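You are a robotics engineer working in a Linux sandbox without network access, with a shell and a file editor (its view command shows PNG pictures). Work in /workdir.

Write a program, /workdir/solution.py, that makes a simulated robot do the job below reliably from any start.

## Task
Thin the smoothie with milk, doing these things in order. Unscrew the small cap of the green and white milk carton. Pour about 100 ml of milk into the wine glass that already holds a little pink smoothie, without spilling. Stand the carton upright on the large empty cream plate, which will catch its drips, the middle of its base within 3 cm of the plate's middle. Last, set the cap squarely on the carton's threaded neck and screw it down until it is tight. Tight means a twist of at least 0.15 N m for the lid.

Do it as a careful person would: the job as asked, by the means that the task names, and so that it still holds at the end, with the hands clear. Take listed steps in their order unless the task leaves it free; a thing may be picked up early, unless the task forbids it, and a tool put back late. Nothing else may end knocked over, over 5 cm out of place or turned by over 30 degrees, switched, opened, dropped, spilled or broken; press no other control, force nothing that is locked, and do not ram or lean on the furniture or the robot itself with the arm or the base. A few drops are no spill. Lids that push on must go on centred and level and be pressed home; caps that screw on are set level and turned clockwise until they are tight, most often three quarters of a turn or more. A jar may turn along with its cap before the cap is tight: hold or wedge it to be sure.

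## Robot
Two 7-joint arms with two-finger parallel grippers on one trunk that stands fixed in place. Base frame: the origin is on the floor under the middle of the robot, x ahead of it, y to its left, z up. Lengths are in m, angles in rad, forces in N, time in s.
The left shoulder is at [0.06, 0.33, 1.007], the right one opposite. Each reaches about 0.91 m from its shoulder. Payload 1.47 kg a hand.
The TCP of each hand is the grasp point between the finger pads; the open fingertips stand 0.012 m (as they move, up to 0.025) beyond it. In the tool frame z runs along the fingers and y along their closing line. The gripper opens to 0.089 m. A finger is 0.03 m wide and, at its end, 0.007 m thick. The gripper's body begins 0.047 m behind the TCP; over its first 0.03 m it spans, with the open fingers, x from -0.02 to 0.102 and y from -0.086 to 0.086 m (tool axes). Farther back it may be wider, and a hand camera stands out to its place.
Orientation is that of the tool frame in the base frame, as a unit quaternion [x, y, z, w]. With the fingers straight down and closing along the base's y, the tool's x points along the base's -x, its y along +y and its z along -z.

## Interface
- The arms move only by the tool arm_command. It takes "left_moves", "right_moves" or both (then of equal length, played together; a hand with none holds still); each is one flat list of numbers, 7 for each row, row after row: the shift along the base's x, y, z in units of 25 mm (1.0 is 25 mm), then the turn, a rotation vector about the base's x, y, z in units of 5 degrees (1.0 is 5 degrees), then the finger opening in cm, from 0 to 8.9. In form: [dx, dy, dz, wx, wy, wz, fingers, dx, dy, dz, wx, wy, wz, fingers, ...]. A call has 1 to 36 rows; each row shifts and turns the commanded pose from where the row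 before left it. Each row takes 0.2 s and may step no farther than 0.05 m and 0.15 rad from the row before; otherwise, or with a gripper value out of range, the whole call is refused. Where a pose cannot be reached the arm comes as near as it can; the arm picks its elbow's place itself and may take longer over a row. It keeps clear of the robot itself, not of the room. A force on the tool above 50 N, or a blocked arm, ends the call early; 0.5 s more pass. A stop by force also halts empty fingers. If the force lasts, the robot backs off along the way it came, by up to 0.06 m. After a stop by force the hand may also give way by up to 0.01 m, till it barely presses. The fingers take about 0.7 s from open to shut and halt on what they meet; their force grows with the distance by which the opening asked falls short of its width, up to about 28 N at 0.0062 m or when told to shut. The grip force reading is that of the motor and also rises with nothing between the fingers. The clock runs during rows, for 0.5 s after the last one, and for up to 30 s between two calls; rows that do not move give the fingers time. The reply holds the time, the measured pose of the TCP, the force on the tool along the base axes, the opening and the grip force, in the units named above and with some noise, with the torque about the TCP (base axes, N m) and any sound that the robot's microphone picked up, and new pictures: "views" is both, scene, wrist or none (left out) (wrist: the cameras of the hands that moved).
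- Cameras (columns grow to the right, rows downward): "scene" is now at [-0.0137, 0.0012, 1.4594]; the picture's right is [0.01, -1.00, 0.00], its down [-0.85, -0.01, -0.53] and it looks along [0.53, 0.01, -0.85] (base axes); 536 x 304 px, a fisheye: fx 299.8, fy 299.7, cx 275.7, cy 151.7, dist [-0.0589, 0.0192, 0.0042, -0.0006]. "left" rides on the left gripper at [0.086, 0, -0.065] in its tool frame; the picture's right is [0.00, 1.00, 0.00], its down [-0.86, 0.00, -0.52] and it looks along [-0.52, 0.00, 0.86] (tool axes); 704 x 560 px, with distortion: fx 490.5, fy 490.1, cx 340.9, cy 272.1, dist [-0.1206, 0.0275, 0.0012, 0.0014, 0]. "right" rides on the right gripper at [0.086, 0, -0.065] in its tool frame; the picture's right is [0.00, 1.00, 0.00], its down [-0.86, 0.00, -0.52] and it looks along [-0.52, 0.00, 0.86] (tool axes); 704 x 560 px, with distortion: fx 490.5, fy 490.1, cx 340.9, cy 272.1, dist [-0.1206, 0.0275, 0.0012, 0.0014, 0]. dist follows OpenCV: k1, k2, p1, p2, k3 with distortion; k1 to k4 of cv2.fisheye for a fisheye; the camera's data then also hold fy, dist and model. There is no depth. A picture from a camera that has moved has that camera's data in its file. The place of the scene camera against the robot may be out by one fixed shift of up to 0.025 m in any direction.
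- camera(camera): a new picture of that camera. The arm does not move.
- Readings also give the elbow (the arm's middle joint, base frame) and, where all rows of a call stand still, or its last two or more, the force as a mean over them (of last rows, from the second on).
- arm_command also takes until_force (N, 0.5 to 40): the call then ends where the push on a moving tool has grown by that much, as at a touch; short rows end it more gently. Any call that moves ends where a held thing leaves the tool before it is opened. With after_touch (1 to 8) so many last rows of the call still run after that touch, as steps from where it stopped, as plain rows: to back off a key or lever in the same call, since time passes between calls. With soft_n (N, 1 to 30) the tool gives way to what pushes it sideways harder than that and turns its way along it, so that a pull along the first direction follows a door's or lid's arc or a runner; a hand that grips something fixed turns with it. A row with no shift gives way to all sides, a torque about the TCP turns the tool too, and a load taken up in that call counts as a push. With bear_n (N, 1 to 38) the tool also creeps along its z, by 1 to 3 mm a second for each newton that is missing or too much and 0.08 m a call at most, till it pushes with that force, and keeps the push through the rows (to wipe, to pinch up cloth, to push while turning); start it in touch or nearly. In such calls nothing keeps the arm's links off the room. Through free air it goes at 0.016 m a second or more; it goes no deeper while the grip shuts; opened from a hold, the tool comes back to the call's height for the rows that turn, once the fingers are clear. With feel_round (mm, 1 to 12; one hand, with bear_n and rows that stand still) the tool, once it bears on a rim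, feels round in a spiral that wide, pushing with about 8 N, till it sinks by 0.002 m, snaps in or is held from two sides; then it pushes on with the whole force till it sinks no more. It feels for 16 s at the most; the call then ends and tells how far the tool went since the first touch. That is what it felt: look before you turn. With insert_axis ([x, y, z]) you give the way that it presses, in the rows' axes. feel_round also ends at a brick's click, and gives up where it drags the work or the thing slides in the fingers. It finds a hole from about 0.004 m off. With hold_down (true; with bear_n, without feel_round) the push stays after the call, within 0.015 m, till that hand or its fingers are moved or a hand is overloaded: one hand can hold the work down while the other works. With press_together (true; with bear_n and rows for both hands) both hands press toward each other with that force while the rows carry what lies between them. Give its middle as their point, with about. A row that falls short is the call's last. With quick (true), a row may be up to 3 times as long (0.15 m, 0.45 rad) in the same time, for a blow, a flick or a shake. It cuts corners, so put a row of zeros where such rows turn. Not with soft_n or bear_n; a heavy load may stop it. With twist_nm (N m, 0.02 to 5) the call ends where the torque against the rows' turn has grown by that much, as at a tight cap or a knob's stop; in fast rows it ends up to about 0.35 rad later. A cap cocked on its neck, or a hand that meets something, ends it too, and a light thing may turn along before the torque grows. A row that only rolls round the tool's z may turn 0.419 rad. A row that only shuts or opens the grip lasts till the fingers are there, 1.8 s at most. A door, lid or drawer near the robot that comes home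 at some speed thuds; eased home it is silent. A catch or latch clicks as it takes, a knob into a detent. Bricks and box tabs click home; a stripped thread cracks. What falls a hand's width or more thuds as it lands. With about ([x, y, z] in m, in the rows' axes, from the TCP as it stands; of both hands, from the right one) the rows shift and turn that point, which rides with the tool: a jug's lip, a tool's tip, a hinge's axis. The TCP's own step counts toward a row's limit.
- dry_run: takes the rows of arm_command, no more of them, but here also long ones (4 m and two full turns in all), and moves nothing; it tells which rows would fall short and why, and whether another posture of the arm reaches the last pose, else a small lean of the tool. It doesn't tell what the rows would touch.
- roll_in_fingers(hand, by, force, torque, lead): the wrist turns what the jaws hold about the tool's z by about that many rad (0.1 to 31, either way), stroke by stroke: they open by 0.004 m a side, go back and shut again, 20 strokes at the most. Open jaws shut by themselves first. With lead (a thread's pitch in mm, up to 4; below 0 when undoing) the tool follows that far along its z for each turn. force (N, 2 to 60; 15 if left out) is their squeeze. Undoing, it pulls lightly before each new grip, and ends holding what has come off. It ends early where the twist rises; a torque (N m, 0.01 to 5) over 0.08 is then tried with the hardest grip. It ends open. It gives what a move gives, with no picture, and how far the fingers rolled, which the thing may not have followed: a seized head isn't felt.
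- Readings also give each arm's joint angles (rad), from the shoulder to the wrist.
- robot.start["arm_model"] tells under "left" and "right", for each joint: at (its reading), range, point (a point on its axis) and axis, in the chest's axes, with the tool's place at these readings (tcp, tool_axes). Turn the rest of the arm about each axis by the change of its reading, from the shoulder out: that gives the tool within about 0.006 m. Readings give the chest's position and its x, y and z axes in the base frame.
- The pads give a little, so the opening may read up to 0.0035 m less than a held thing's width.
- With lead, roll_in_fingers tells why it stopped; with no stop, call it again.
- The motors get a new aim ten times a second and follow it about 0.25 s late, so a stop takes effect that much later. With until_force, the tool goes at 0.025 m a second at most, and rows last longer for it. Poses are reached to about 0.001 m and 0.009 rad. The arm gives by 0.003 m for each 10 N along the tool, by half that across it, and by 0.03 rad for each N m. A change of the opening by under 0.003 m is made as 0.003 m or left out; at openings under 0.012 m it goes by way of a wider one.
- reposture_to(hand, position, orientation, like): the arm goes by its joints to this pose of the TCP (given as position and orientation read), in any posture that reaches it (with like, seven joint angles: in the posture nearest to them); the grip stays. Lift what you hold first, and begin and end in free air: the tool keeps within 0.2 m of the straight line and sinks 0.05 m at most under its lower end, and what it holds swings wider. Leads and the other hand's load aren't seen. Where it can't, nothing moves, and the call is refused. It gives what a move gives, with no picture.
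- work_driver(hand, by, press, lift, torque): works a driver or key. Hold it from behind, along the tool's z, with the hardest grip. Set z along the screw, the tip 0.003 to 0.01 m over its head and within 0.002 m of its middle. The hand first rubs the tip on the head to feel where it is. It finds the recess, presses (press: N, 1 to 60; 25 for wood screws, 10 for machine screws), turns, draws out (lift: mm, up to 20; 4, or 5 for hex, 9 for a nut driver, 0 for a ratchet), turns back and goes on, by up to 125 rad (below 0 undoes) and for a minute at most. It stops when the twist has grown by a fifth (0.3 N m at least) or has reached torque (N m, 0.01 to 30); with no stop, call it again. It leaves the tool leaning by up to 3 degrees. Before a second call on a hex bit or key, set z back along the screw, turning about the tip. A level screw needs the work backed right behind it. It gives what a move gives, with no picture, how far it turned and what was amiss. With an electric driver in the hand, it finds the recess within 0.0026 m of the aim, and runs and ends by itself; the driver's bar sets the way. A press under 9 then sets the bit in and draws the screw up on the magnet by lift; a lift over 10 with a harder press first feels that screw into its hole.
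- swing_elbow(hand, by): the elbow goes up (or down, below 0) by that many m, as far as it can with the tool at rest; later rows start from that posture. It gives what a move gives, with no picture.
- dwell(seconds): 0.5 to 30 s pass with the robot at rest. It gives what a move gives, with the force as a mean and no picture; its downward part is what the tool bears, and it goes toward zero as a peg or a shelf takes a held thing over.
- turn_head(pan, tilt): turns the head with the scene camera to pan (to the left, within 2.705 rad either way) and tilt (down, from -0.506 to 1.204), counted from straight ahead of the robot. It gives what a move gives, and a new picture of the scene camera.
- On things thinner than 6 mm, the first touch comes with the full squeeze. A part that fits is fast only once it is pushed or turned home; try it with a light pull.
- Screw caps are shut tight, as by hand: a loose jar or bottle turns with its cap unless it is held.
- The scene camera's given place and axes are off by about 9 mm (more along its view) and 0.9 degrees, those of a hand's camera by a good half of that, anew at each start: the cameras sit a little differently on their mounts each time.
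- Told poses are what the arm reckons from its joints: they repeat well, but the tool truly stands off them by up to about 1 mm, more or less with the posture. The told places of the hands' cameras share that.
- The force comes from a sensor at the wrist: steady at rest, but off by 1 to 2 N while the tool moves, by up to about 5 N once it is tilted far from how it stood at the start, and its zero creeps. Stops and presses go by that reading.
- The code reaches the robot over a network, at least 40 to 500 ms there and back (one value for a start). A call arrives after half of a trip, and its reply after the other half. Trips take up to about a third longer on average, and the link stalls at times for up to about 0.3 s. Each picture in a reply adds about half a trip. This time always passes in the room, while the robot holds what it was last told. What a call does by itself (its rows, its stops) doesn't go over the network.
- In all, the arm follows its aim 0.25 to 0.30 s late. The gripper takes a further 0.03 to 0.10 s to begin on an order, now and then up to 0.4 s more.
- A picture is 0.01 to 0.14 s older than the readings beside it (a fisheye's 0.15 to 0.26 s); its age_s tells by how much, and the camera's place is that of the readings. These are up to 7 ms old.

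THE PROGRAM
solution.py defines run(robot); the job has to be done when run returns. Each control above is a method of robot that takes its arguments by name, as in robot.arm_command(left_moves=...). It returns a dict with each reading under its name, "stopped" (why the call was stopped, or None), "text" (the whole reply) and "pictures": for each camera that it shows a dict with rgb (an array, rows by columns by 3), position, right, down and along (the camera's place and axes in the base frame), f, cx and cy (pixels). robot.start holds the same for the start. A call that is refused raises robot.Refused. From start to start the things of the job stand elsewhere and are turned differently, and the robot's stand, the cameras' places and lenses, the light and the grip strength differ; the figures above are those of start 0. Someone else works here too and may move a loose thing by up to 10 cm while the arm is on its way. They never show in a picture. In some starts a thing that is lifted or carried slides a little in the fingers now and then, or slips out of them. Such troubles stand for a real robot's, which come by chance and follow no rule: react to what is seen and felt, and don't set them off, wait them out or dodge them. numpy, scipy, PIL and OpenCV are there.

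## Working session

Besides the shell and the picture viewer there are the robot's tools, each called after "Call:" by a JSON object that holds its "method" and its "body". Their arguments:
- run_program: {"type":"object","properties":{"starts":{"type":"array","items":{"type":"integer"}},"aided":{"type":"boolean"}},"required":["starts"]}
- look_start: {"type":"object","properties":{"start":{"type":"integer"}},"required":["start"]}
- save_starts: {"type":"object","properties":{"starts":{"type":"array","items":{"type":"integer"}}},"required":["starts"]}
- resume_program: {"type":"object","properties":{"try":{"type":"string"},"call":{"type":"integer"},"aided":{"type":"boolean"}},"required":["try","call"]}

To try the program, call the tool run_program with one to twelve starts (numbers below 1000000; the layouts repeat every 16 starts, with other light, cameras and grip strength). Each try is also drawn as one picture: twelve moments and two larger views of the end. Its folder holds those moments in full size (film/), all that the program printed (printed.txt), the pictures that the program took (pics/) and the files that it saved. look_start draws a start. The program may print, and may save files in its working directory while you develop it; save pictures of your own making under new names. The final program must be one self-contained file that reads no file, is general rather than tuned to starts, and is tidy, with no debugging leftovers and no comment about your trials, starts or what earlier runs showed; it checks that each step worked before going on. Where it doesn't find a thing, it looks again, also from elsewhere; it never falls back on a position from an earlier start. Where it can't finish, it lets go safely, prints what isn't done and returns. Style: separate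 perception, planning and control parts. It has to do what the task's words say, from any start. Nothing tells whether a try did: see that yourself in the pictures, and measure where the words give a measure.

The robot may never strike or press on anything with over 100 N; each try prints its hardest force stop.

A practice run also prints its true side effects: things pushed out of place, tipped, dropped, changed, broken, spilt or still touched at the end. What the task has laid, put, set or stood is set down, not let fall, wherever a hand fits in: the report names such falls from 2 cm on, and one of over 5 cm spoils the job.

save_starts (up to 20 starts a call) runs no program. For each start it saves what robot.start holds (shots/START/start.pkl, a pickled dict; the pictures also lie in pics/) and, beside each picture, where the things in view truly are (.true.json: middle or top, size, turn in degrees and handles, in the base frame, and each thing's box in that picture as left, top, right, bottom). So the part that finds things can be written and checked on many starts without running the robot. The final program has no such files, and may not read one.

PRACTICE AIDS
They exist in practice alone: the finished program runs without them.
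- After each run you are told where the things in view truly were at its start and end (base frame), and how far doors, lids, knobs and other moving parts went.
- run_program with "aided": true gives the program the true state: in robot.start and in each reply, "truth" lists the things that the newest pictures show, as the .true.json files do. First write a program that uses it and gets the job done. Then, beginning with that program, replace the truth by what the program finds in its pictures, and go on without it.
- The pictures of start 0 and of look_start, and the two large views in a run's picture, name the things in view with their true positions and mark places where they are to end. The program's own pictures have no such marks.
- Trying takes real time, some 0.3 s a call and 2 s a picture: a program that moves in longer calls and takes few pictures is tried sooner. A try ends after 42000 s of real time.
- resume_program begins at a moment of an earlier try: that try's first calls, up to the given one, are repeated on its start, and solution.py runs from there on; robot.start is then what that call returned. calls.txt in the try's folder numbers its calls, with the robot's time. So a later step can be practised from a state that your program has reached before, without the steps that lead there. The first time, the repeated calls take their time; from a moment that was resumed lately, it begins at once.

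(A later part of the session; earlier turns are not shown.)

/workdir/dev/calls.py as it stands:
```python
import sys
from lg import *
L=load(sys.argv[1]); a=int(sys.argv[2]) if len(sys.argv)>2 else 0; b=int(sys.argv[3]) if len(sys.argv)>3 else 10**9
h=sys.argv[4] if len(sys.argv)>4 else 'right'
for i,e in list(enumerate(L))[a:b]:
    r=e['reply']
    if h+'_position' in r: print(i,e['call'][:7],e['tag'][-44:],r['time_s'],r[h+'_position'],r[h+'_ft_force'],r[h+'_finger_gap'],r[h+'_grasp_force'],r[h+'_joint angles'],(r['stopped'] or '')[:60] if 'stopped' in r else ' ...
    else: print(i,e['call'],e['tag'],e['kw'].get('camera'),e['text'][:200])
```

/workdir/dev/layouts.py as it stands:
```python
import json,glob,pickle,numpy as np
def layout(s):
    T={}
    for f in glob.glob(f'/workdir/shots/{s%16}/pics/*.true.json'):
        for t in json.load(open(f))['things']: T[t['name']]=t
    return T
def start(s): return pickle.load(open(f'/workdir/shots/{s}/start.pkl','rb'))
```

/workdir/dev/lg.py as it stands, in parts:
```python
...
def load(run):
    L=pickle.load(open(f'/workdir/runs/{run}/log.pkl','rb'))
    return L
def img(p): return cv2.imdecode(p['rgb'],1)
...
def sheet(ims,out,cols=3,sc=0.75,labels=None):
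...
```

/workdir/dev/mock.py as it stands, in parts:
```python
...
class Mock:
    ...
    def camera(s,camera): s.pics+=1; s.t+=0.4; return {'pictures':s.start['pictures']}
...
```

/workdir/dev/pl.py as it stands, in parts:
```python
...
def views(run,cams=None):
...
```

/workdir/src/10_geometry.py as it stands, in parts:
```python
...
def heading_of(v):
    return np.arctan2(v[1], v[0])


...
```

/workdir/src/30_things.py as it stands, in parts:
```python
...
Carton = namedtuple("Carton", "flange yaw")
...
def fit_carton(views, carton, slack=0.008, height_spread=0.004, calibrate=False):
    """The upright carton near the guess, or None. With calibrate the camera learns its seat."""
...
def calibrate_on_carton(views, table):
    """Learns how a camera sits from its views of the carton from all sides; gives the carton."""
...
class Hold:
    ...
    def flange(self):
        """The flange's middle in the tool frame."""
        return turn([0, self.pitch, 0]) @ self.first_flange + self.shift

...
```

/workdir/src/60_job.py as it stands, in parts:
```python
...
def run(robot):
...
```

View /workdir/runs/009_start6/film.png

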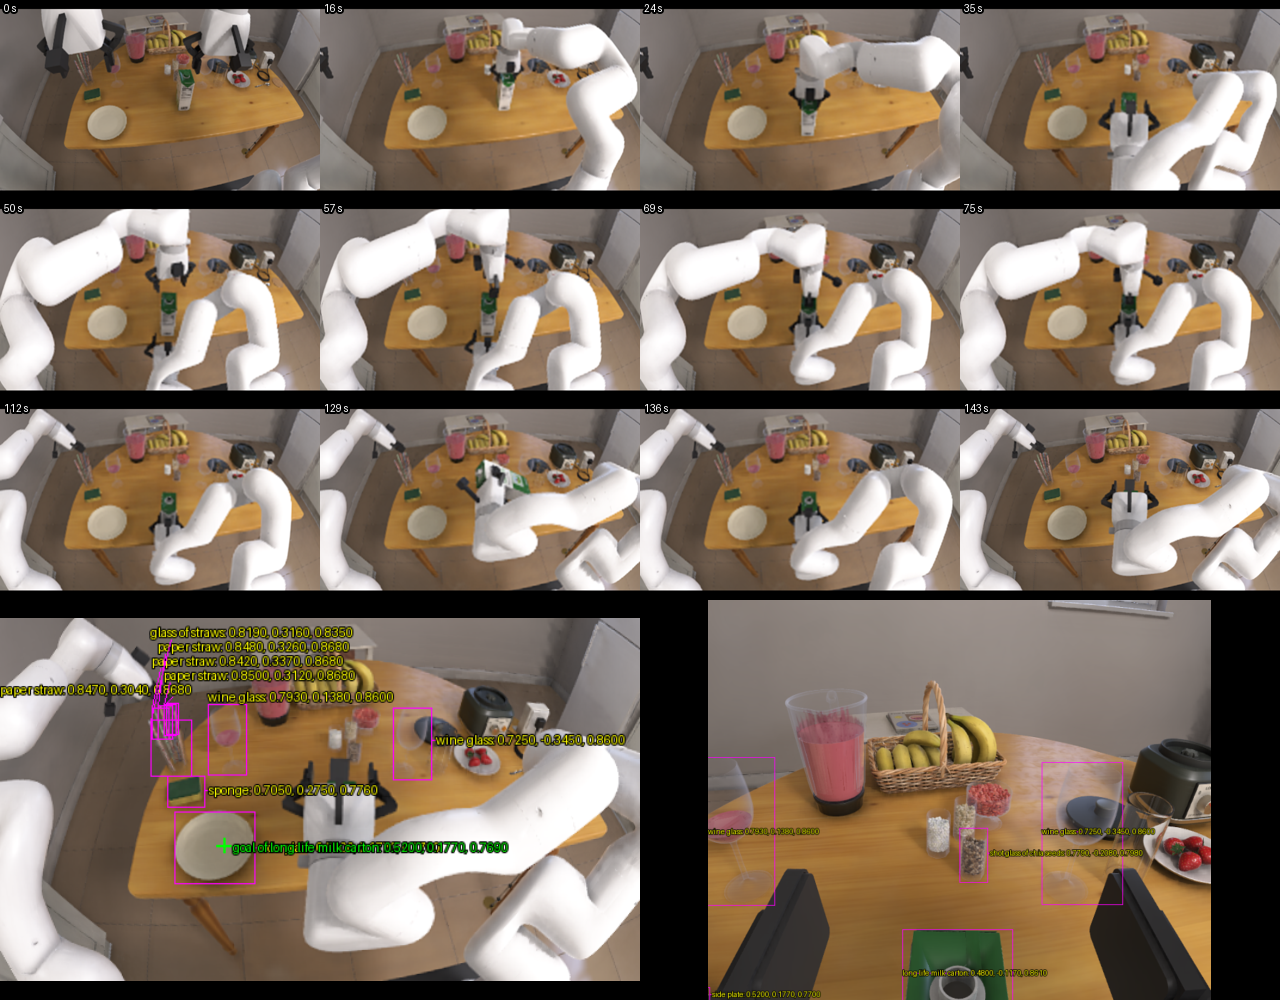

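```bash
cd /workdir/dev; python3 - <<'P'
from lg import *
ims=[];lab=[]
for run in('009_start6','009_start7'):
    L=load(run)
    for i,e in enumerate(L):
        if e['call']=='camera' and 'right' in e['reply']['pics'] and i>25:
            ims.append(img(e['reply']['pics']['right'])); lab.append(f"{run[-2:]} {i} {e['tag'][-22:]}")
print(len(ims))
sheet(ims,'/workdir/v/a.png',6,0.4,lab)
P
python3 calls.py 009_start7 42 175 | grep -v let_run | cut -c1-150
```

```text
23
42 arm_com pour/watch_glass 104.9 [0.4564, -0.1083, 0.8492] [1.2, -1.8, -0.8] 0.0588 14.4 [-0.08, 0.812, 1.009, 2.632, -2.339, 2.084, 2.7] 
43 camera pour/watch_glass left 
44 arm_com pour/lift_carton 106.7 [0.4562, -0.1079, 0.8745] [1.9, -0.7, -4.8] 0.0588 13.8 [-0.152, 0.73, 1.103, 2.662, -2.292, 2.032, 2.669] 
45 camera pour/lift_carton/check_hold right 
46 dwell pour 109.0 [0.4563, -0.1079, 0.8744] [1.6, -0.9, -4.9] 0.0588 14.4 [-0.15, 0.73, 1.103, 2.662, -2.292, 2.032, 2.669] 
47 arm_com pour 112.2 [0.4563, -0.1078, 1.0699] [1.6, -1.1, -5.1] 0.0592 14.4 [-1.11, 0.63, 2.201, 2.695, -2.08, 1.724, 1.152] 
48 arm_com pour 115.7 [0.7726, 0.0091, 1.0675] [1.7, -0.4, -5.3] 0.0592 13.9 [0.068, 0.967, 0.995, 1.358, -2.44, 1.421, 0.852] 
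49 camera pour/check_hold right 
50 arm_com rest_carton/set_on_spot/back_to_spot 116.8 [0.7727, 0.0088, 1.0699] [1.7, -0.7, -5.0] 0.0592 14.2 [0.068, 0.963, 0.995, 1.356, -2.436, 1.41
51 arm_com rest_carton/set_on_spot/back_to_spot 120.0 [0.4698, -0.1099, 1.0686] [1.4, -0.4, -4.8] 0.0592 14.0 [-1.161, 0.576, 2.199, 2.669, -2.089, 1.
52 camera rest_carton/set_on_spot/back_to_spot right 
53 arm_com rest_carton/set_on_spot/back_to_spot/carry 123.1 [0.4646, -0.1091, 0.9065] [1.4, -0.9, -4.7] 0.0588 13.4 [-0.368, 0.442, 1.323, 2.67, -2.11
54 camera rest_carton/set_on_spot/set_down right 
55 arm_com rest_carton/set_on_spot/set_down 126.7 [0.4646, -0.1094, 0.863] [1.5, -0.9, -4.6] 0.0588 13.6 [-0.171, 0.606, 1.098, 2.642, -2.208, 1.801, 
56 arm_com rest_carton/set_on_spot/set_down 128.0 [0.4649, -0.1093, 0.863] [1.5, -0.9, -4.7] 0.0588 14.5 [-0.173, 0.604, 1.1, 2.642, -2.206, 1.796, 2.
57 arm_com rest_carton/set_on_spot/set_down 128.9 [0.4646, -0.1087, 0.8632] [1.7, -0.8, -0.8] 0.0729 0.0 [-0.169, 0.604, 1.1, 2.641, -2.204, 1.798, 2.
58 arm_com rest_carton/grip_again 130.5 [0.4634, -0.1083, 0.8491] [1.6, -0.7, -0.7] 0.0729 0.1 [-0.005, 0.728, 0.937, 2.609, -2.279, 1.997, 2.754] 
59 arm_com rest_carton/grip_again/squeeze_carton 131.5 [0.4631, -0.1088, 0.8491] [1.1, -2.3, -0.4] 0.0592 14.6 [-0.003, 0.728, 0.937, 2.611, -2.278, 1
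60 camera rest_carton/grip_again/check_hold right 
61 arm_com pour/watch_glass 132.8 [0.4631, -0.1086, 0.8491] [1.8, -2.4, -0.3] 0.0592 14.9 [-0.003, 0.728, 0.937, 2.611, -2.278, 1.997, 2.754] 
62 camera pour/watch_glass left 
63 arm_com pour/lift_carton 134.5 [0.4633, -0.1083, 0.8743] [1.8, -1.0, -5.0] 0.0592 14.5 [-0.072, 0.63, 1.025, 2.639, -2.231, 1.93, 2.726] 
64 camera pour/lift_carton/check_hold right 
65 dwell pour 136.8 [0.4632, -0.1082, 0.8741] [1.8, -1.1, -5.1] 0.0592 14.9 [-0.072, 0.632, 1.025, 2.637, -2.231, 1.932, 2.726] 
66 arm_com pour 140.0 [0.4628, -0.1081, 1.0696] [1.8, -0.9, -5.2] 0.0592 14.2 [-0.133, -0.586, 0.953, 2.62, -1.737, 0.792, 1.442] 
67 arm_com pour 144.1 [0.77, 0.0094, 1.069] [1.9, -1.0, -4.9] 0.0592 14.3 [0.117, 0.923, 0.916, 1.346, -2.365, 1.403, 0.873] 
68 camera pour/check_hold right 
69 arm_com rest_carton/set_on_spot/back_to_spot 145.1 [0.7701, 0.0095, 1.0692] [1.8, -0.6, -5.1] 0.0592 15.0 [0.119, 0.923, 0.913, 1.347, -2.372, 1.40
70 arm_com rest_carton/set_on_spot/back_to_spot 148.3 [0.4695, -0.1098, 1.0688] [1.8, -0.8, -5.3] 0.0592 14.2 [-0.202, -0.606, 0.984, 2.604, -1.742, 0
71 camera rest_carton/set_on_spot/back_to_spot right 
72 arm_com rest_carton/set_on_spot/back_to_spot/carry 151.3 [0.4619, -0.1085, 0.9055] [1.6, -1.2, -4.5] 0.0588 14.0 [-0.99, -0.37, 1.955, 2.62, -1.838
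73 camera rest_carton/set_on_spot/set_down right 
74 arm_com rest_carton/set_on_spot/set_down 156.0 [0.4622, -0.1098, 0.8564] [1.6, -0.6, -4.8] 0.0588 14.4 [-1.138, -0.607, 2.138, 2.564, -1.796, 0.944
75 arm_com rest_carton/set_on_spot/set_down 157.0 [0.4616, -0.1082, 0.8563] [1.9, -1.1, -4.6] 0.0588 13.7 [-1.136, -0.607, 2.138, 2.562, -1.789, 0.942
76 arm_com rest_carton/set_on_spot/set_down 158.8 [0.4622, -0.1071, 0.855] [1.9, -1.0, -0.7] 0.0729 0.1 [-1.14, -0.613, 2.143, 2.557, -1.787, 0.941, 3
77 arm_com rest_carton/grip_again 160.2 [0.4611, -0.1074, 0.8496] [1.4, -0.4, -0.5] 0.0729 0.0 [-1.648, -0.482, 2.683, 2.546, -1.862, 1.326, 3.056] 
78 arm_com rest_carton/grip_again/squeeze_carton 161.1 [0.461, -0.1078, 0.8496] [1.1, -0.4, -0.5] 0.0592 13.6 [-1.644, -0.483, 2.679, 2.548, -1.861, 1
79 camera rest_carton/grip_again/check_hold right 
80 arm_com pour/watch_glass 162.4 [0.4609, -0.1078, 0.8496] [1.7, -0.4, -0.1] 0.0592 14.4 [-1.644, -0.483, 2.679, 2.548, -1.861, 1.326, 3.058] 
81 camera pour/watch_glass left 
82 arm_com pour/lift_carton 164.2 [0.4613, -0.1077, 0.8751] [1.5, -0.6, -5.0] 0.0592 13.7 [-1.616, -0.379, 2.637, 2.583, -1.878, 1.328, 2.988] 
83 camera pour/lift_carton/check_hold right 
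84 dwell pour 166.4 [0.4613, -0.1077, 0.8749] [1.7, -0.6, -4.9] 0.0592 14.4 [-1.616, -0.379, 2.639, 2.583, -1.878, 1.328, 2.988] 
85 arm_com pour 169.6 [0.461, -0.1078, 1.0685] [1.8, -0.9, -4.8] 0.0592 14.0 [-1.625, 0.377, 2.63, 2.66, -1.948, 1.429, 1.281] 
86 arm_com pour 173.8 [0.7694, 0.0107, 1.0693] [1.5, -0.7, -4.8] 0.0592 14.2 [-2.128, -0.805, 2.555, 1.29, -1.538, 0.791, 1.086] 
87 camera pour/check_hold right 
88 camera pour/check_glass left 
89 arm_com pour/tilt_over_glass 177.3 [0.7677, -0.0007, 0.9894] [1.9, -0.8, -4.8] 0.0592 14.7 [-2.119, -0.935, 2.553, 1.293, -1.508, 0.867, 0.815] 
90 camera pour/check_hold right 
91 camera pour/check_glass left 
128 arm_com stand_on_plate/back_to_spot 204.7 [0.7667, -0.0001, 1.0693] [1.5, -1.1, -3.7] 0.0592 14.3 [-2.117, -0.829, 2.55, 1.265, -1.464, 0.874, 1.0
129 arm_com stand_on_plate/back_to_spot 207.7 [0.4691, -0.1102, 1.0689] [1.7, -0.7, -3.7] 0.0592 14.1 [-1.611, 0.377, 2.59, 2.651, -1.974, 1.415, 1.27
130 camera stand_on_plate/back_to_spot right 
131 arm_com stand_on_plate/back_to_spot/carry 210.7 [0.4624, -0.1088, 0.9083] [1.4, -1.2, -3.8] 0.0588 13.6 [-1.562, -0.171, 2.538, 2.634, -1.913, 1.2
132 dwell stand_on_plate 212.8 [0.4621, -0.109, 0.9077] [1.4, -1.1, -3.5] 0.0588 13.9 [-1.562, -0.173, 2.536, 2.634, -1.915, 1.274, 2.838] 
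133 camera stand_on_plate/measure_poured left 
134 arm_com stand_on_plate/watch_plate 214.1 [0.4621, -0.1089, 0.9077] [1.7, -1.0, -3.9] 0.0588 13.3 [-1.562, -0.173, 2.536, 2.634, -1.915, 1.274, 2.8
135 arm_com stand_on_plate/watch_plate 216.7 [0.4621, -0.109, 0.9077] [1.8, -1.0, -3.7] 0.0588 13.7 [-1.56, -0.173, 2.536, 2.634, -1.915, 1.274, 2.838
136 camera stand_on_plate/watch_plate left 
137 camera stand_on_plate/check_hold right 
138 dry_run stand_on_plate None every row is in reach
139 arm_com stand_on_plate/carry 217.9 [0.4621, -0.1089, 0.9081] [1.8, -1.1, -3.8] 0.0588 13.5 [-1.559, -0.18, 2.536, 2.634, -1.913, 1.281, 2.841] 
140 arm_com stand_on_plate/carry 222.1 [0.5001, 0.2636, 0.9086] [0.9, -1.0, -3.2] 0.0588 13.8 [-1.648, -0.815, 2.663, 1.621, -1.946, 0.812, 2.63] 
141 camera stand_on_plate/check_hold right 
142 arm_com rest_carton/set_on_spot/back_to_spot/carry 223.1 [0.5004, 0.2646, 0.9086] [0.9, -0.9, -3.5] 0.0588 13.5 [-1.648, -0.819, 2.663, 1.618, -1.
143 arm_com rest_carton/set_on_spot/back_to_spot/carry 227.3 [0.4612, -0.1097, 0.9081] [1.5, -0.9, -3.8] 0.0592 14.2 [-1.477, -0.185, 2.456, 2.635, -1
144 camera rest_carton/set_on_spot/set_down right 
145 arm_com rest_carton/set_on_spot/set_down 230.7 [0.4622, -0.1094, 0.8962] [1.6, -0.7, -4.0] 0.0592 14.9 [-1.478, -0.244, 2.461, 2.621, -1.897, 1.24
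146 arm_com elease_carton/set_on_spot/back_to_spot/carry 268.5 [0.4093, -0.0986, 1.5965] [2.0, -1.2, -3.7] 0.0592 14.5 [-1.312, 0.201, 2.683, 1.115, -
147 arm_com elease_carton/set_on_spot/back_to_spot/carry 269.6 [0.4048, -0.0957, 1.6517] [2.0, -0.6, -3.3] 0.0592 14.3 [-1.67, -0.271, 2.429, 0.365, -
148 arm_com elease_carton/set_on_spot/back_to_spot/carry 270.4 [0.4049, -0.0971, 1.6521] [1.7, -1.0, -4.1] 0.0592 14.5 [-1.67, -0.267, 2.433, 0.367, -
149 arm_com elease_carton/set_on_spot/back_to_spot/carry 271.2 [0.4049, -0.0973, 1.6522] [1.8, -1.1, -4.0] 0.0592 14.4 [-1.67, -0.267, 2.433, 0.367, -
150 arm_com elease_carton/set_on_spot/back_to_spot/carry 272.0 [0.4048, -0.0972, 1.6522] [1.8, -1.0, -4.0] 0.0588 13.8 [-1.67, -0.267, 2.433, 0.367, -
151 arm_com elease_carton/set_on_spot/back_to_spot/carry 272.8 [0.4049, -0.0972, 1.6522] [1.8, -1.0, -4.0] 0.0588 14.0 [-1.67, -0.267, 2.433, 0.367, -
152 arm_com elease_carton/set_on_spot/back_to_spot/carry 273.6 [0.4048, -0.0972, 1.6522] [1.7, -0.9, -4.0] 0.0588 13.7 [-1.67, -0.267, 2.433, 0.367, -
153 arm_com elease_carton/set_on_spot/back_to_spot/carry 274.3 [0.4048, -0.0972, 1.6522] [1.8, -0.9, -4.2] 0.0588 13.7 [-1.67, -0.267, 2.433, 0.367, -
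154 arm_com elease_carton/set_on_spot/back_to_spot/carry 275.1 [0.4049, -0.0972, 1.6522] [1.7, -0.9, -4.0] 0.0588 13.4 [-1.67, -0.267, 2.433, 0.367, -
155 arm_com elease_carton/set_on_spot/back_to_spot/carry 275.9 [0.4048, -0.0972, 1.6522] [1.8, -0.9, -4.1] 0.0588 13.5 [-1.67, -0.267, 2.433, 0.367, -
156 arm_com elease_carton/set_on_spot/back_to_spot/carry 276.7 [0.4048, -0.0972, 1.6522] [1.8, -0.8, -4.1] 0.0588 13.0 [-1.67, -0.267, 2.433, 0.367, -
157 arm_com elease_carton/set_on_spot/back_to_spot/carry 277.5 [0.4049, -0.0972, 1.6522] [1.9, -1.0, -4.0] 0.0588 12.9 [-1.67, -0.267, 2.433, 0.367, -
158 arm_com elease_carton/set_on_spot/back_to_spot/carry 278.3 [0.4048, -0.0972, 1.6522] [1.8, -0.9, -4.1] 0.0588 13.7 [-1.67, -0.267, 2.433, 0.367, -
159 arm_com elease_carton/set_on_spot/back_to_spot/carry 279.1 [0.4048, -0.0972, 1.6522] [1.8, -0.9, -4.0] 0.0588 13.8 [-1.67, -0.267, 2.433, 0.367, -
160 arm_com elease_carton/set_on_spot/back_to_spot/carry 279.8 [0.4049, -0.0972, 1.6522] [1.8, -0.9, -4.1] 0.0588 13.4 [-1.67, -0.267, 2.433, 0.367, -
161 arm_com elease_carton/set_on_spot/back_to_spot/carry 280.6 [0.4048, -0.0972, 1.6522] [1.8, -0.9, -4.1] 0.0588 13.2 [-1.67, -0.267, 2.433, 0.367, -
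162 arm_com elease_carton/set_on_spot/back_to_spot/carry 281.4 [0.4048, -0.0972, 1.6522] [1.7, -1.0, -4.2] 0.0588 14.1 [-1.67, -0.267, 2.433, 0.367, -
163 arm_com elease_carton/set_on_spot/back_to_spot/carry 282.2 [0.4048, -0.0972, 1.6522] [1.8, -0.9, -4.1] 0.0588 13.3 [-1.67, -0.267, 2.433, 0.367, -
164 arm_com elease_carton/set_on_spot/back_to_spot/carry 283.0 [0.4048, -0.0972, 1.6522] [1.9, -1.0, -4.1] 0.0588 14.0 [-1.67, -0.267, 2.433, 0.367, -
165 arm_com elease_carton/set_on_spot/back_to_spot/carry 283.7 [0.4049, -0.0972, 1.6522] [1.7, -0.9, -4.0] 0.0588 13.3 [-1.67, -0.267, 2.433, 0.367, -
166 arm_com elease_carton/set_on_spot/back_to_spot/carry 284.5 [0.4048, -0.0972, 1.6522] [1.8, -0.8, -4.1] 0.0588 13.4 [-1.67, -0.267, 2.433, 0.367, -
167 arm_com elease_carton/set_on_spot/back_to_spot/carry 285.3 [0.4048, -0.0972, 1.6522] [1.8, -0.8, -4.2] 0.0588 13.2 [-1.67, -0.267, 2.433, 0.367, -
168 arm_com elease_carton/set_on_spot/back_to_spot/carry 286.1 [0.4048, -0.0972, 1.6522] [1.6, -0.9, -4.1] 0.0588 13.4 [-1.67, -0.267, 2.433, 0.367, -
169 arm_com elease_carton/set_on_spot/back_to_spot/carry 286.9 [0.4049, -0.0972, 1.6522] [1.8, -0.8, -4.1] 0.0588 13.4 [-1.67, -0.267, 2.433, 0.367, -
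170 arm_com elease_carton/set_on_spot/back_to_spot/carry 287.7 [0.4048, -0.0972, 1.6522] [1.7, -0.9, -4.0] 0.0588 13.8 [-1.67, -0.267, 2.433, 0.367, -
171 arm_com elease_carton/set_on_spot/back_to_spot/carry 288.4 [0.4049, -0.0972, 1.6522] [1.7, -0.8, -4.0] 0.0588 13.5 [-1.67, -0.267, 2.433, 0.367, -
172 arm_com elease_carton/set_on_spot/back_to_spot/carry 289.3 [0.4048, -0.0972, 1.6522] [1.7, -1.0, -4.2] 0.0588 13.2 [-1.67, -0.267, 2.433, 0.367, -
173 arm_com elease_carton/set_on_spot/back_to_spot/carry 290.1 [0.4049, -0.0973, 1.6522] [1.7, -0.9, -4.0] 0.0588 13.7 [-1.67, -0.267, 2.433, 0.367, -
174 arm_com elease_carton/set_on_spot/back_to_spot/carry 290.8 [0.4048, -0.0972, 1.6522] [1.7, -0.9, -4.2] 0.0588 14.0 [-1.67, -0.267, 2.433, 0.367, -
```

View /workdir/v/a.png

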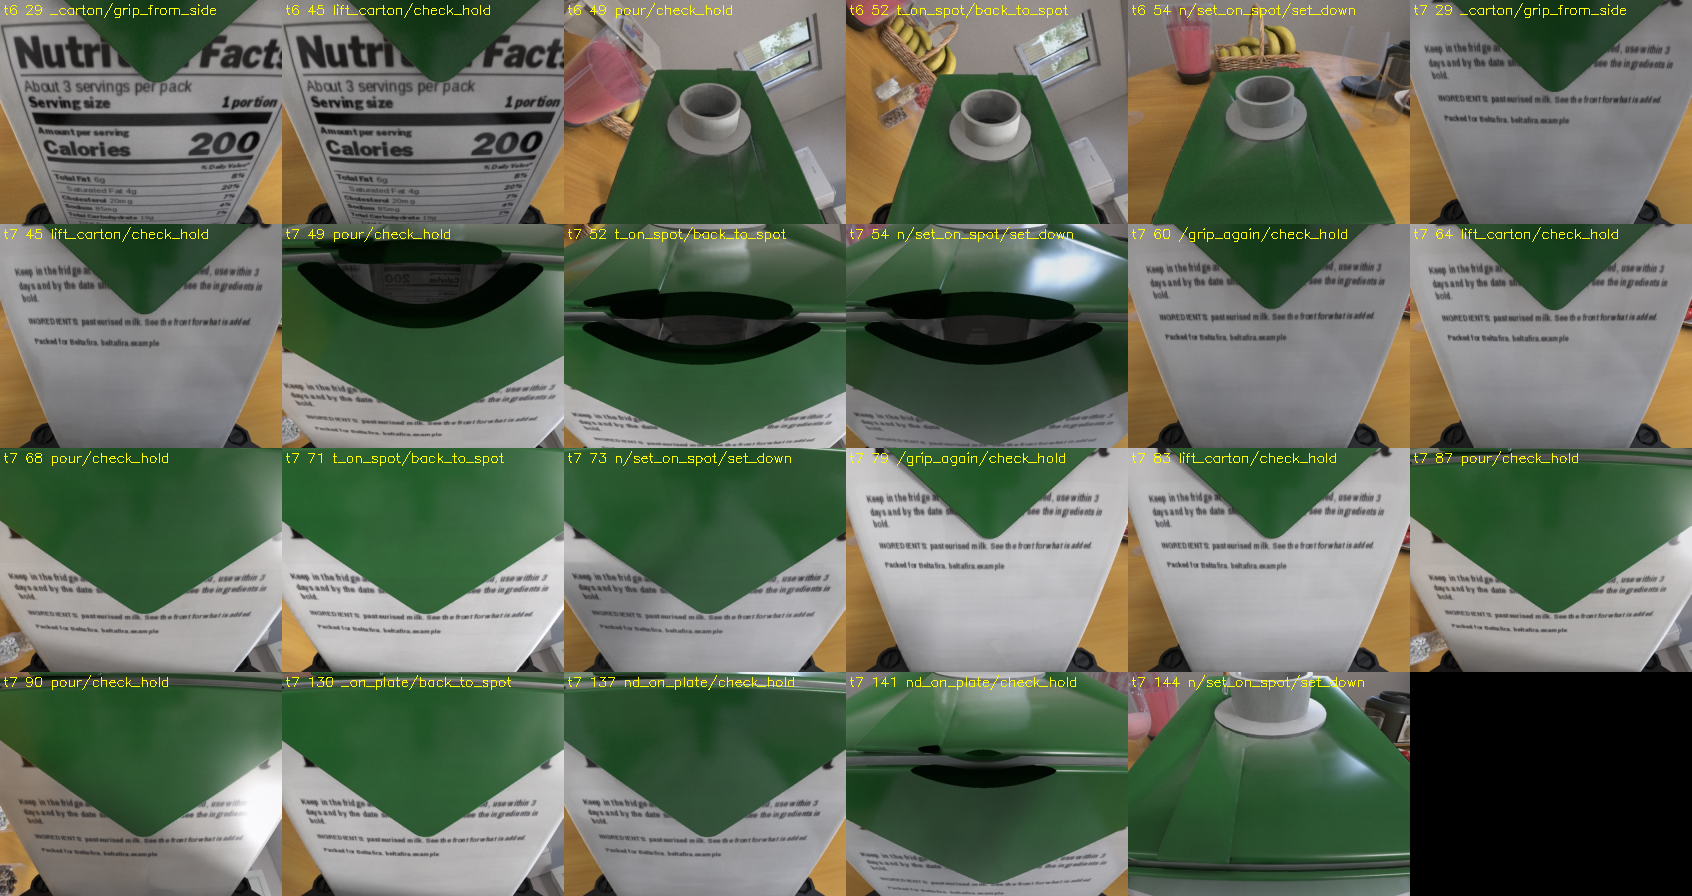

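```bash
cd /workdir/dev; python3 - <<'P'
from lg import *
import glob,os
ims=[];lab=[]
for s in (0,1,2,4,5,6,7,8,10,11,12,13):
    L=load(f'009_start{s}')[:200]
    print(s,'hover looks',sum(e['call']=='camera' and 'hover' in e['tag'] for e in L),'seek',sum('seek' in e['tag'] for e in L), 'survey',sum('survey' in e['tag'] for e in L),'watch',sum(e['call']=='camera' and 'watch' in e['tag'] for e in L),
      [(e['reply']['right_finger_gap'],e['reply']['right_grasp_force'],e['reply']['right_ft_torque']) for e in L if e['tag']=='pour' and e['call']!='camera'][:3])
    P=[e for e in L if e['call']=='camera' and 'left' in e['reply']['pics']]
    a=[e for e in P if e['tag']=='unscrew'][0]; b=[e for e in P if e['tag']=='screw_on'][1:2] or [P[-1]]
    for e in(a,b[0]):
        ims.append(img(e['reply']['pics']['left'])[300:520,220:460]); lab.append(f"{s} {e['tag'][-12:]}")
sheet(ims,'/workdir/v/a.png',6,1.0,lab)
P
```

```text
0 hover looks 1 seek 0 survey 1 watch 3 [(0.0587, 17.7, [-0.24, -0.12, 0.48]), (0.0587, 17.3, [-0.12, -0.16, 0.45]), (0.0587, 17.1, [-0.12, -0.11, 0.44])]
1 hover looks 1 seek 0 survey 1 watch 2 [(0.0588, 16.7, [-0.02, -0.05, -0.05]), (0.0588, 16.9, [0.09, 0.0, -0.02]), (0.0588, 17.1, [0.08, -0.06, -0.04])]
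2 hover looks 1 seek 0 survey 1 watch 2 [(0.0589, 17.5, [0.08, 0.37, -0.35]), (0.0589, 17.6, [0.19, 0.36, -0.32]), (0.0589, 17.3, [0.25, 0.27, -0.33])]
4 hover looks 1 seek 0 survey 1 watch 2 [(0.0583, 15.7, [-0.02, 0.01, 0.01]), (0.0589, 16.4, [0.09, -0.02, -0.06]), (0.0589, 15.9, [0.12, 0.07, -0.03])]
5 hover looks 1 seek 0 survey 1 watch 2 [(0.0588, 14.4, [-0.01, 0.03, -0.12]), (0.0588, 14.1, [0.1, 0.04, -0.08]), (0.0588, 14.9, [0.11, 0.01, -0.05])]
6 hover looks 1 seek 0 survey 1 watch 1 [(0.0588, 12.4, [-0.06, -0.14, 0.12]), (0.0601, 14.6, [0.2, -0.19, 0.19]), (0.0588, 14.0, [0.22, -0.17, 0.15])]
7 hover looks 1 seek 0 survey 1 watch 4 [(0.0588, 14.4, [0.0, -0.08, 0.07]), (0.0592, 14.4, [0.12, -0.13, 0.11]), (0.0592, 13.9, [0.11, -0.19, 0.01])]
8 hover looks 1 seek 0 survey 1 watch 2 [(0.0587, 14.0, [0.01, 0.03, 0.04]), (0.0587, 13.9, [0.1, -0.03, 0.0]), (0.0587, 13.8, [0.13, 0.02, 0.04])]
10 hover looks 1 seek 0 survey 1 watch 2 [(0.0583, 15.8, [-0.04, -0.21, -0.13]), (0.0583, 16.2, [0.07, -0.26, -0.16]), (0.0583, 15.7, [0.06, -0.35, -0.16])]
11 hover looks 1 seek 0 survey 1 watch 2 [(0.0584, 15.8, [0.01, 0.19, 0.04]), (0.0584, 16.5, [0.13, 0.14, 0.06]), (0.0588, 16.3, [0.14, 0.16, -0.03])]
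12 hover looks 1 seek 0 survey 1 watch 3 [(0.0588, 16.2, [-0.12, -0.64, -0.21]), (0.0593, 16.2, [0.01, -0.72, -0.22]), (0.0593, 16.7, [-0.07, -0.69, -0.24])]
13 hover looks 1 seek 0 survey 1 watch 2 [(0.0588, 13.9, [0.07, -0.03, 0.07]), (0.0588, 14.3, [0.18, -0.07, 0.06]), (0.0588, 14.3, [0.22, -0.03, -0.05])]
```

View /workdir/v/a.png

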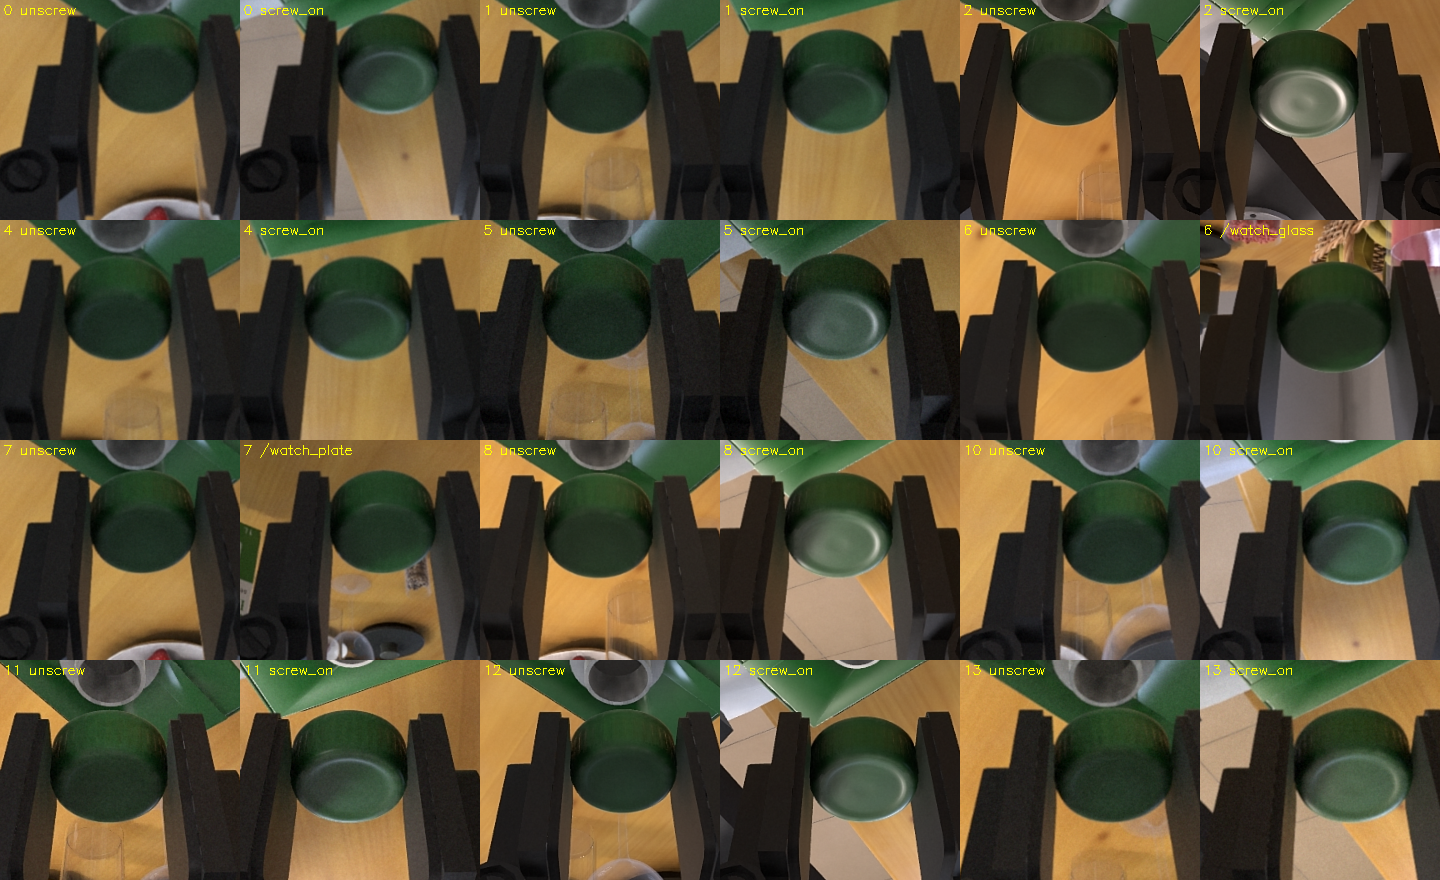

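```bash
cd /workdir/dev; python3 - <<'P'
from lg import *
from scipy.spatial.transform import Rotation
np.set_printoptions(precision=2,suppress=True,linewidth=200)
for run in ['008_start3','008_start9']+[f'009_start{s}' for s in (0,1,4,5,8,10,11,12,13)]:
    L=load(run)[:200]
    S=[(i,e) for i,e in enumerate(L) if e['tag']=='screw_on' and e['call']!='camera']
    roll=[e for i,e in S if e['call']=='roll_in_fingers'][-1]; pr=np.array(roll['reply']['left_position'])
    U=[e for e in L if e['tag']=='unscrew' and e['call']=='roll_in_fingers'][0]; G=[e for e in L if e['tag']=='unscrew/grip_cap'][-1]
    print(run,'grip z',G['reply']['left_position'][2],'unscrew shift',1e3*(np.array(U['reply']['left_position'])-G['reply']['left_position']),U['reply']['fingers rolled'],'| end z',pr[2],'rolled',roll['reply']['fingers rolled'])
    for i,e in S[2:]:
        r=e['reply']; R=Rotation.from_quat(r['left_orientation']).as_matrix()
        if e is S[2][1]: R0=R
        print('   ',i,e['call'][:4],[k for k in e['kw'] if k in('feel_round','until_force')],'rel end (tool xy, up)',1e3*(R0.T@(np.array(r['left_position'])-pr))*[1,1,-1],r['left_ft_force'],(r['stopped'] or '')[:90] if 'feel_round' in e['kw'] else '', 'R',r['right_position'] if 'feel_round' in e['kw'] or e is S[2][1] else '')
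P
```

```text
008_start3 grip z 0.9828 unscrew shift [0.2 0.  8.2] -6.824 | end z 0.9892 rolled 4.608
    105 arm_ [] rel end (tool xy, up) [ 0.92 -0.07 15.8 ] [-0.3, 0.0, -0.2]  R [0.4183, 0.2022, 0.8582]
    106 arm_ [] rel end (tool xy, up) [ 0.07  0.25 14.7 ] [-0.2, 0.6, -0.2]  R 
    107 arm_ [] rel end (tool xy, up) [-0.2   0.42 15.9 ] [-0.1, 0.7, -0.4]  R 
    108 arm_ ['until_force'] rel end (tool xy, up) [0.09 0.78 7.1 ] [-0.2, 0.6, 0.1]  R 
    109 arm_ ['until_force'] rel end (tool xy, up) [-0.36 -0.23  2.9 ] [-0.3, 0.2, 0.2]  R 
    110 arm_ ['until_force'] rel end (tool xy, up) [-0.07  0.11  2.9 ] [-0.7, 0.0, 0.3]  R 
    111 roll [] rel end (tool xy, up) [ 0.  0. -0.] [0.2, 0.0, -0.2]  R 
008_start9 grip z 0.9819 unscrew shift [0.2 0.4 8.6] -6.999 | end z 0.9867 rolled 4.433
    105 arm_ [] rel end (tool xy, up) [-0.97 -0.02 18.3 ] [-0.1, 0.0, 0.3]  R [0.4625, 0.2372, 0.8578]
    106 arm_ ['until_force'] rel end (tool xy, up) [-1.34 -0.11  2.4 ] [0.1, 0.1, 0.5]  R 
    107 arm_ ['until_force'] rel end (tool xy, up) [-0.94 -0.17  2.4 ] [-0.3, -0.6, 0.5]  R 
    108 roll [] rel end (tool xy, up) [ 0.  0. -0.] [-0.1, -0.2, 0.1]  R 
009_start0 grip z 0.9835 unscrew shift [-0.5  0.2  7.7] -6.999 | end z 0.9896 rolled 4.398
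    129 arm_ [] rel end (tool xy, up) [-0.7   0.29 16.9 ] [-0.3, 0.3, -0.2]  R [0.5012, 0.199, 0.8584]
    130 arm_ [] rel end (tool xy, up) [-1.04  0.66 18.  ] [-0.3, 0.3, -0.3]  R 
    131 arm_ [] rel end (tool xy, up) [ 0.34  0.39 17.9 ] [-0.3, 0.3, -0.2]  R 
    132 arm_ ['until_force'] rel end (tool xy, up) [0.4  0.52 2.9 ] [0.1, 0.3, -0.1]  R 
    133 arm_ ['until_force'] rel end (tool xy, up) [0.5 0.5 2.9] [-0.1, 0.5, 0.5]  R 
    134 roll [] rel end (tool xy, up) [ 0.  0. -0.] [-0.5, 0.7, -0.1]  R 
009_start1 grip z 0.9814 unscrew shift [-0.7  0.5  9.9] -6.999 | end z 0.9885 rolled 4.398
    103 arm_ [] rel end (tool xy, up) [-0.51  0.66 14.7 ] [-0.2, 0.0, 0.3]  R [0.4553, 0.3439, 0.8588]
    104 arm_ ['until_force'] rel end (tool xy, up) [-0.71  0.73  7.3 ] [-0.3, 0.2, 0.5]  R 
    105 arm_ ['until_force'] rel end (tool xy, up) [-0.82  0.81  7.3 ] [0.0, -0.1, 0.3]  R 
    106 arm_ ['feel_round'] rel end (tool xy, up) [-0.87  0.5   3.3 ] [-1.3, 3.0, 7.2]  R [0.4555, 0.3431, 0.8585]
    107 roll [] rel end (tool xy, up) [ 0.  0. -0.] [0.0, 0.0, 0.2]  R 
009_start4 grip z 0.982 unscrew shift [ 0.3 -0.6  8.6] -7.173 | end z 0.9891 rolled 4.416
    115 arm_ [] rel end (tool xy, up) [ 0.17 -0.   14.  ] [0.1, -0.6, -0.1]  R [0.5192, 0.3419, 0.8587]
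    116 arm_ [] rel end (tool xy, up) [ 0.05  0.09 15.2 ] [0.3, -0.4, 0.0]  R 
    117 arm_ [] rel end (tool xy, up) [-0.04 -0.02 15.2 ] [0.1, -0.6, -0.2]  R 
    118 arm_ ['until_force'] rel end (tool xy, up) [-0.05 -0.49  2.8 ] [0.5, -0.1, -0.1]  R 
    119 arm_ ['until_force'] rel end (tool xy, up) [ 0.02 -0.28  2.8 ] [0.2, -0.1, 0.2]  R 
    120 roll [] rel end (tool xy, up) [ 0.  0. -0.] [-0.2, -0.4, -0.2]  R 
009_start5 grip z 0.9808 unscrew shift [ 0.  -1.2  8.6] -6.999 | end z 0.9881 rolled 4.922
    122 arm_ [] rel end (tool xy, up) [-0.66 -0.79 16.4 ] [-0.1, -0.1, -0.3]  R [0.4904, 0.0555, 0.8577]
    123 arm_ [] rel end (tool xy, up) [ 1.35 -0.58 15.09] [0.1, 0.2, 0.0]  R 
    124 arm_ [] rel end (tool xy, up) [ 0.15 -0.53 15.9 ] [0.2, 0.1, -0.3]  R 
    125 arm_ ['until_force'] rel end (tool xy, up) [-0.2  -0.46  7.2 ] [-0.1, 0.2, 0.2]  R 
    126 arm_ ['until_force'] rel end (tool xy, up) [-0.2  -0.46  7.2 ] [-0.2, 0.3, 0.3]  R 
    127 arm_ ['feel_round'] rel end (tool xy, up) [-2.23 -0.66  2.61] [1.7, 4.8, 4.1]  R [0.4901, 0.0545, 0.8573]
    128 roll [] rel end (tool xy, up) [ 0.  0. -0.] [-0.4, -0.1, -0.1]  R 
009_start8 grip z 0.9823 unscrew shift [ 0.2 -0.4  9.1] -6.999 | end z 0.9891 rolled 4.416
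    112 arm_ [] rel end (tool xy, up) [ 1.04 -1.12 15.6 ] [-0.4, 0.1, 0.0]  R [0.4733, 0.0854, 0.8581]
    113 arm_ [] rel end (tool xy, up) [ 1.04 -1.12 15.4 ] [-0.1, -0.2, 0.0]  R 
    114 arm_ [] rel end (tool xy, up) [ 1.14  0.05 15.2 ] [-0.3, 0.0, 0.0]  R 
    115 arm_ ['until_force'] rel end (tool xy, up) [1.44 0.   6.8 ] [-0.4, 0.1, 0.1]  R 
    116 arm_ ['until_force'] rel end (tool xy, up) [1.44 0.23 6.8 ] [-0.4, 0.0, 0.6]  R 
    117 arm_ ['feel_round'] rel end (tool xy, up) [-1.2  -0.21  2.2 ] [0.8, 4.0, 5.2]  R [0.4735, 0.0846, 0.858]
    118 roll [] rel end (tool xy, up) [ 0.  0. -0.] [-0.2, 0.0, 0.3]  R 
009_start10 grip z 0.9811 unscrew shift [-0.3  0.   9.5] -6.999 | end z 0.9885 rolled 4.433
    112 arm_ [] rel end (tool xy, up) [ 0.45 -1.11 16.  ] [-0.5, 0.2, 0.3]  R [0.4204, 0.2205, 0.8584]
    113 arm_ [] rel end (tool xy, up) [ 0.35 -1.09 16.3 ] [-0.2, 0.0, 0.0]  R 
    114 arm_ [] rel end (tool xy, up) [ 0.9   0.13 16.2 ] [-0.4, 0.1, 0.1]  R 
    115 arm_ ['until_force'] rel end (tool xy, up) [ 0.69 -0.03  6.4 ] [-0.4, 0.1, 0.3]  R 
    116 arm_ ['until_force'] rel end (tool xy, up) [ 1.19 -0.64  2.3 ] [-1.0, 0.4, 0.4]  R 
    117 arm_ ['until_force'] rel end (tool xy, up) [0.86 0.24 2.4 ] [-1.1, 0.5, 0.0]  R 
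    118 roll [] rel end (tool xy, up) [ 0.  0. -0.] [-0.4, 0.3, 0.5]  R 
009_start11 grip z 0.9826 unscrew shift [-1.1 -1.3  9.2] -7.173 | end z 0.9893 rolled 4.485
    110 arm_ [] rel end (tool xy, up) [ 0.27  2.41 15.9 ] [-0.1, -0.2, 0.4]  R [0.4805, 0.2544, 0.8588]
    111 arm_ ['until_force'] rel end (tool xy, up) [0.62 2.77 6.8 ] [-0.2, 0.2, 1.0]  R 
    112 arm_ ['until_force'] rel end (tool xy, up) [0.42 2.78 6.8 ] [0.0, -0.4, 0.9]  R 
    113 arm_ ['feel_round'] rel end (tool xy, up) [ 1.04 -0.68  2.6 ] [3.1, -4.1, 6.6]  R [0.4791, 0.2553, 0.8592]
    114 roll [] rel end (tool xy, up) [ 0.  0. -0.] [-0.3, -0.4, 0.5]  R 
009_start12 grip z 0.9815 unscrew shift [0.1 0.7 9.1] -6.999 | end z 0.9851 rolled 4.416
    123 arm_ [] rel end (tool xy, up) [ 0.07 -0.89 19.1 ] [0.3, -0.4, 0.1]  R [0.4568, 0.0835, 0.8585]
    124 arm_ ['until_force'] rel end (tool xy, up) [-0.19 -0.59  2.9 ] [0.4, -0.2, 0.7]  R 
    125 arm_ ['until_force'] rel end (tool xy, up) [-0.1  -0.63  3.  ] [0.1, -0.2, 0.7]  R 
    126 roll [] rel end (tool xy, up) [ 0.  0. -0.] [0.0, -0.1, 0.0]  R 
009_start13 grip z 0.9818 unscrew shift [-0.7  0.4  8.7] -6.999 | end z 0.9891 rolled 4.416
    106 arm_ [] rel end (tool xy, up) [-1.27  3.27 14.59] [-0.2, 0.2, 0.5]  R [0.4997, 0.0528, 0.8585]
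    107 arm_ [] rel end (tool xy, up) [-1.27  3.27 14.79] [-0.3, 0.4, 0.8]  R 
    108 arm_ [] rel end (tool xy, up) [-1.45  3.14 15.79] [-0.5, 0.4, 0.6]  R 
    109 arm_ ['until_force'] rel end (tool xy, up) [-1.27  3.69  7.19] [-0.4, 0.5, 1.0]  R 
    110 arm_ ['until_force'] rel end (tool xy, up) [-0.92  2.62  7.49] [-0.3, 0.4, 1.0]  R 
    111 arm_ ['feel_round'] rel end (tool xy, up) [-0.04  0.59  2.5 ] [3.9, -1.7, 6.2]  R [0.4981, 0.053, 0.8588]
    112 roll [] rel end (tool xy, up) [ 0.  0. -0.] [-0.4, 0.3, 0.6]  R 
```

```bash
cd /workdir/dev; cat > t8.py <<'P'
from pl import *
TR={0:(0.505,0.2),1:(0.46,0.346),4:(0.526,0.345),5:(0.499,0.057),8:(0.481,0.086),10:(0.428,0.224),11:(0.487,0.257),12:(0.466,0.085),13:(0.508,0.054)}
for s in TR:
    run=f'009_start{s}'; V=views(run); L=load(run)
    C=[v for v in V if v.tag.endswith('calibrate')]
    c=calibrate_on_carton(C,0.76)
    S=[v for v in V if v.tag=='screw_on']
    roll=[e for e in L if e['tag']=='screw_on' and e['call']=='roll_in_fingers'][-1]; pr=np.array(roll['reply']['left_position'])
    U=[e for e in L if e['tag']=='unscrew' and e['call']=='roll_in_fingers'][0]; pu=np.array(U['reply']['left_position'])
    g=Carton(np.array([*TR[s],0.959]),heading_of(Rotation.from_quat(roll['reply']['right_orientation']).as_matrix()[:,2]))
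    f=fit_carton(S[:2],g); singles=[fit_carton([v],g,height_spread=0.0001) for v in S]
    print(s,'mount',1e3*C[0].camera.mount_error,'cal z %.4f'%c.flange[2],'unscrew end-cal',1e3*(pu-c.flange)[:2])
    print('    end-fit',1e3*(pr-f.flange)[:2],'z %.4f'%f.flange[2],'end-truth',1e3*(pr-g.flange)[:2],'singles-end',[None if x is None else (1e3*(x.flange-pr)[:2]).round(1) for x in singles])
P
python3 t8.py
```

```text
0 mount [ -6.4215   6.2858 -10.2424  -0.168   -5.1821   4.1782] cal z 0.9544 unscrew end-cal [0.5058 0.1768]
    end-fit [-0.5586  0.5002] z 0.9619 end-truth [0.5 0.8] singles-end [array([0.3, 0.9]), array([ 0.3, -1.9]), array([-1.2,  0.1])]
1 mount [ 0.0606  1.1444 -2.1553 -4.0981  8.9108 -4.4535] cal z 0.9515 unscrew end-cal [-0.6134  0.4259]
    end-fit [-0.6908  0.4577] z 0.9575 end-truth [1.5 0.8] singles-end [array([ 0.8, -0.7]), array([ 0.7, -0.1]), array([ 1. , -0.5])]
4 mount [ 1.1145  0.1525 -2.2761  0.1161  0.5821  6.9187] cal z 0.9517 unscrew end-cal [ 0.5209 -0.5389]
    end-fit [ 0.2257 -0.0365] z 0.9584 end-truth [ 0.  -0.4] singles-end [None, array([-0.1, -0.2]), array([-0.2, -0.4])]
5 mount [ 1.383   0.5104 -2.057   2.8237 -1.7301  4.5564] cal z 0.9518 unscrew end-cal [-0.0893 -0.4254]
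    end-fit [ 0.4289 -0.4351] z 0.9581 end-truth [ 0.8 -0.8] singles-end [array([-0.3, -0. ]), array([-0.3,  0.4]), array([0.2, 0.7])]
8 mount [ 0.2203 -0.1161 -2.3039 -9.2527  3.3021  0.3489] cal z 0.9530 unscrew end-cal [-0.3149 -0.3532]
    end-fit [ 0.0746 -1.4992] z 0.9592 end-truth [ 0.7 -0.8] singles-end [array([-0. ,  1.6]), array([-0.3,  1.1]), array([-0.7,  2.1])]
10 mount [-7.8482 -0.7012 -3.8053 -1.6843 -4.7359  3.8952] cal z 0.9523 unscrew end-cal [-0.0313 -0.0217]
    end-fit [ 0.7085 -0.6232] z 0.9590 end-truth [ 0.5 -1.6] singles-end [None, array([-0.9,  0.6]), array([-0.2, -0.2])]
11 mount [ 1.7968 -1.4066  6.3879  2.4715  7.5658 -2.3711] cal z 0.9534 unscrew end-cal [-1.0891 -1.1184]
    end-fit [-2.5568 -0.3448] z 0.9596 end-truth [-1.4  0.8] singles-end [None, array([ 2.5, -0. ]), array([1.5, 0.5])]
12 mount [-4.7383 -3.0741 -3.8403  1.0381 -3.7139  0.0956] cal z 0.9520 unscrew end-cal [-0.2902  0.6096]
    end-fit [ 0.6915 -0.6238] z 0.9588 end-truth [ 0.6 -0.1] singles-end [array([-0.8,  0.6]), array([-0.4,  0.7]), array([-0.3,  0.5])]
13 mount [-6.2027 -0.1181  8.3685  8.8698 -7.9177  6.6901] cal z 0.9524 unscrew end-cal [-0.0574  1.0565]
    end-fit [-2.2867  2.5794] z 0.9590 end-truth [-2.7  1.6] singles-end [array([ 2.4, -2.5]), array([ 2.3, -2.9]), array([ 2.3, -2.4])]
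```

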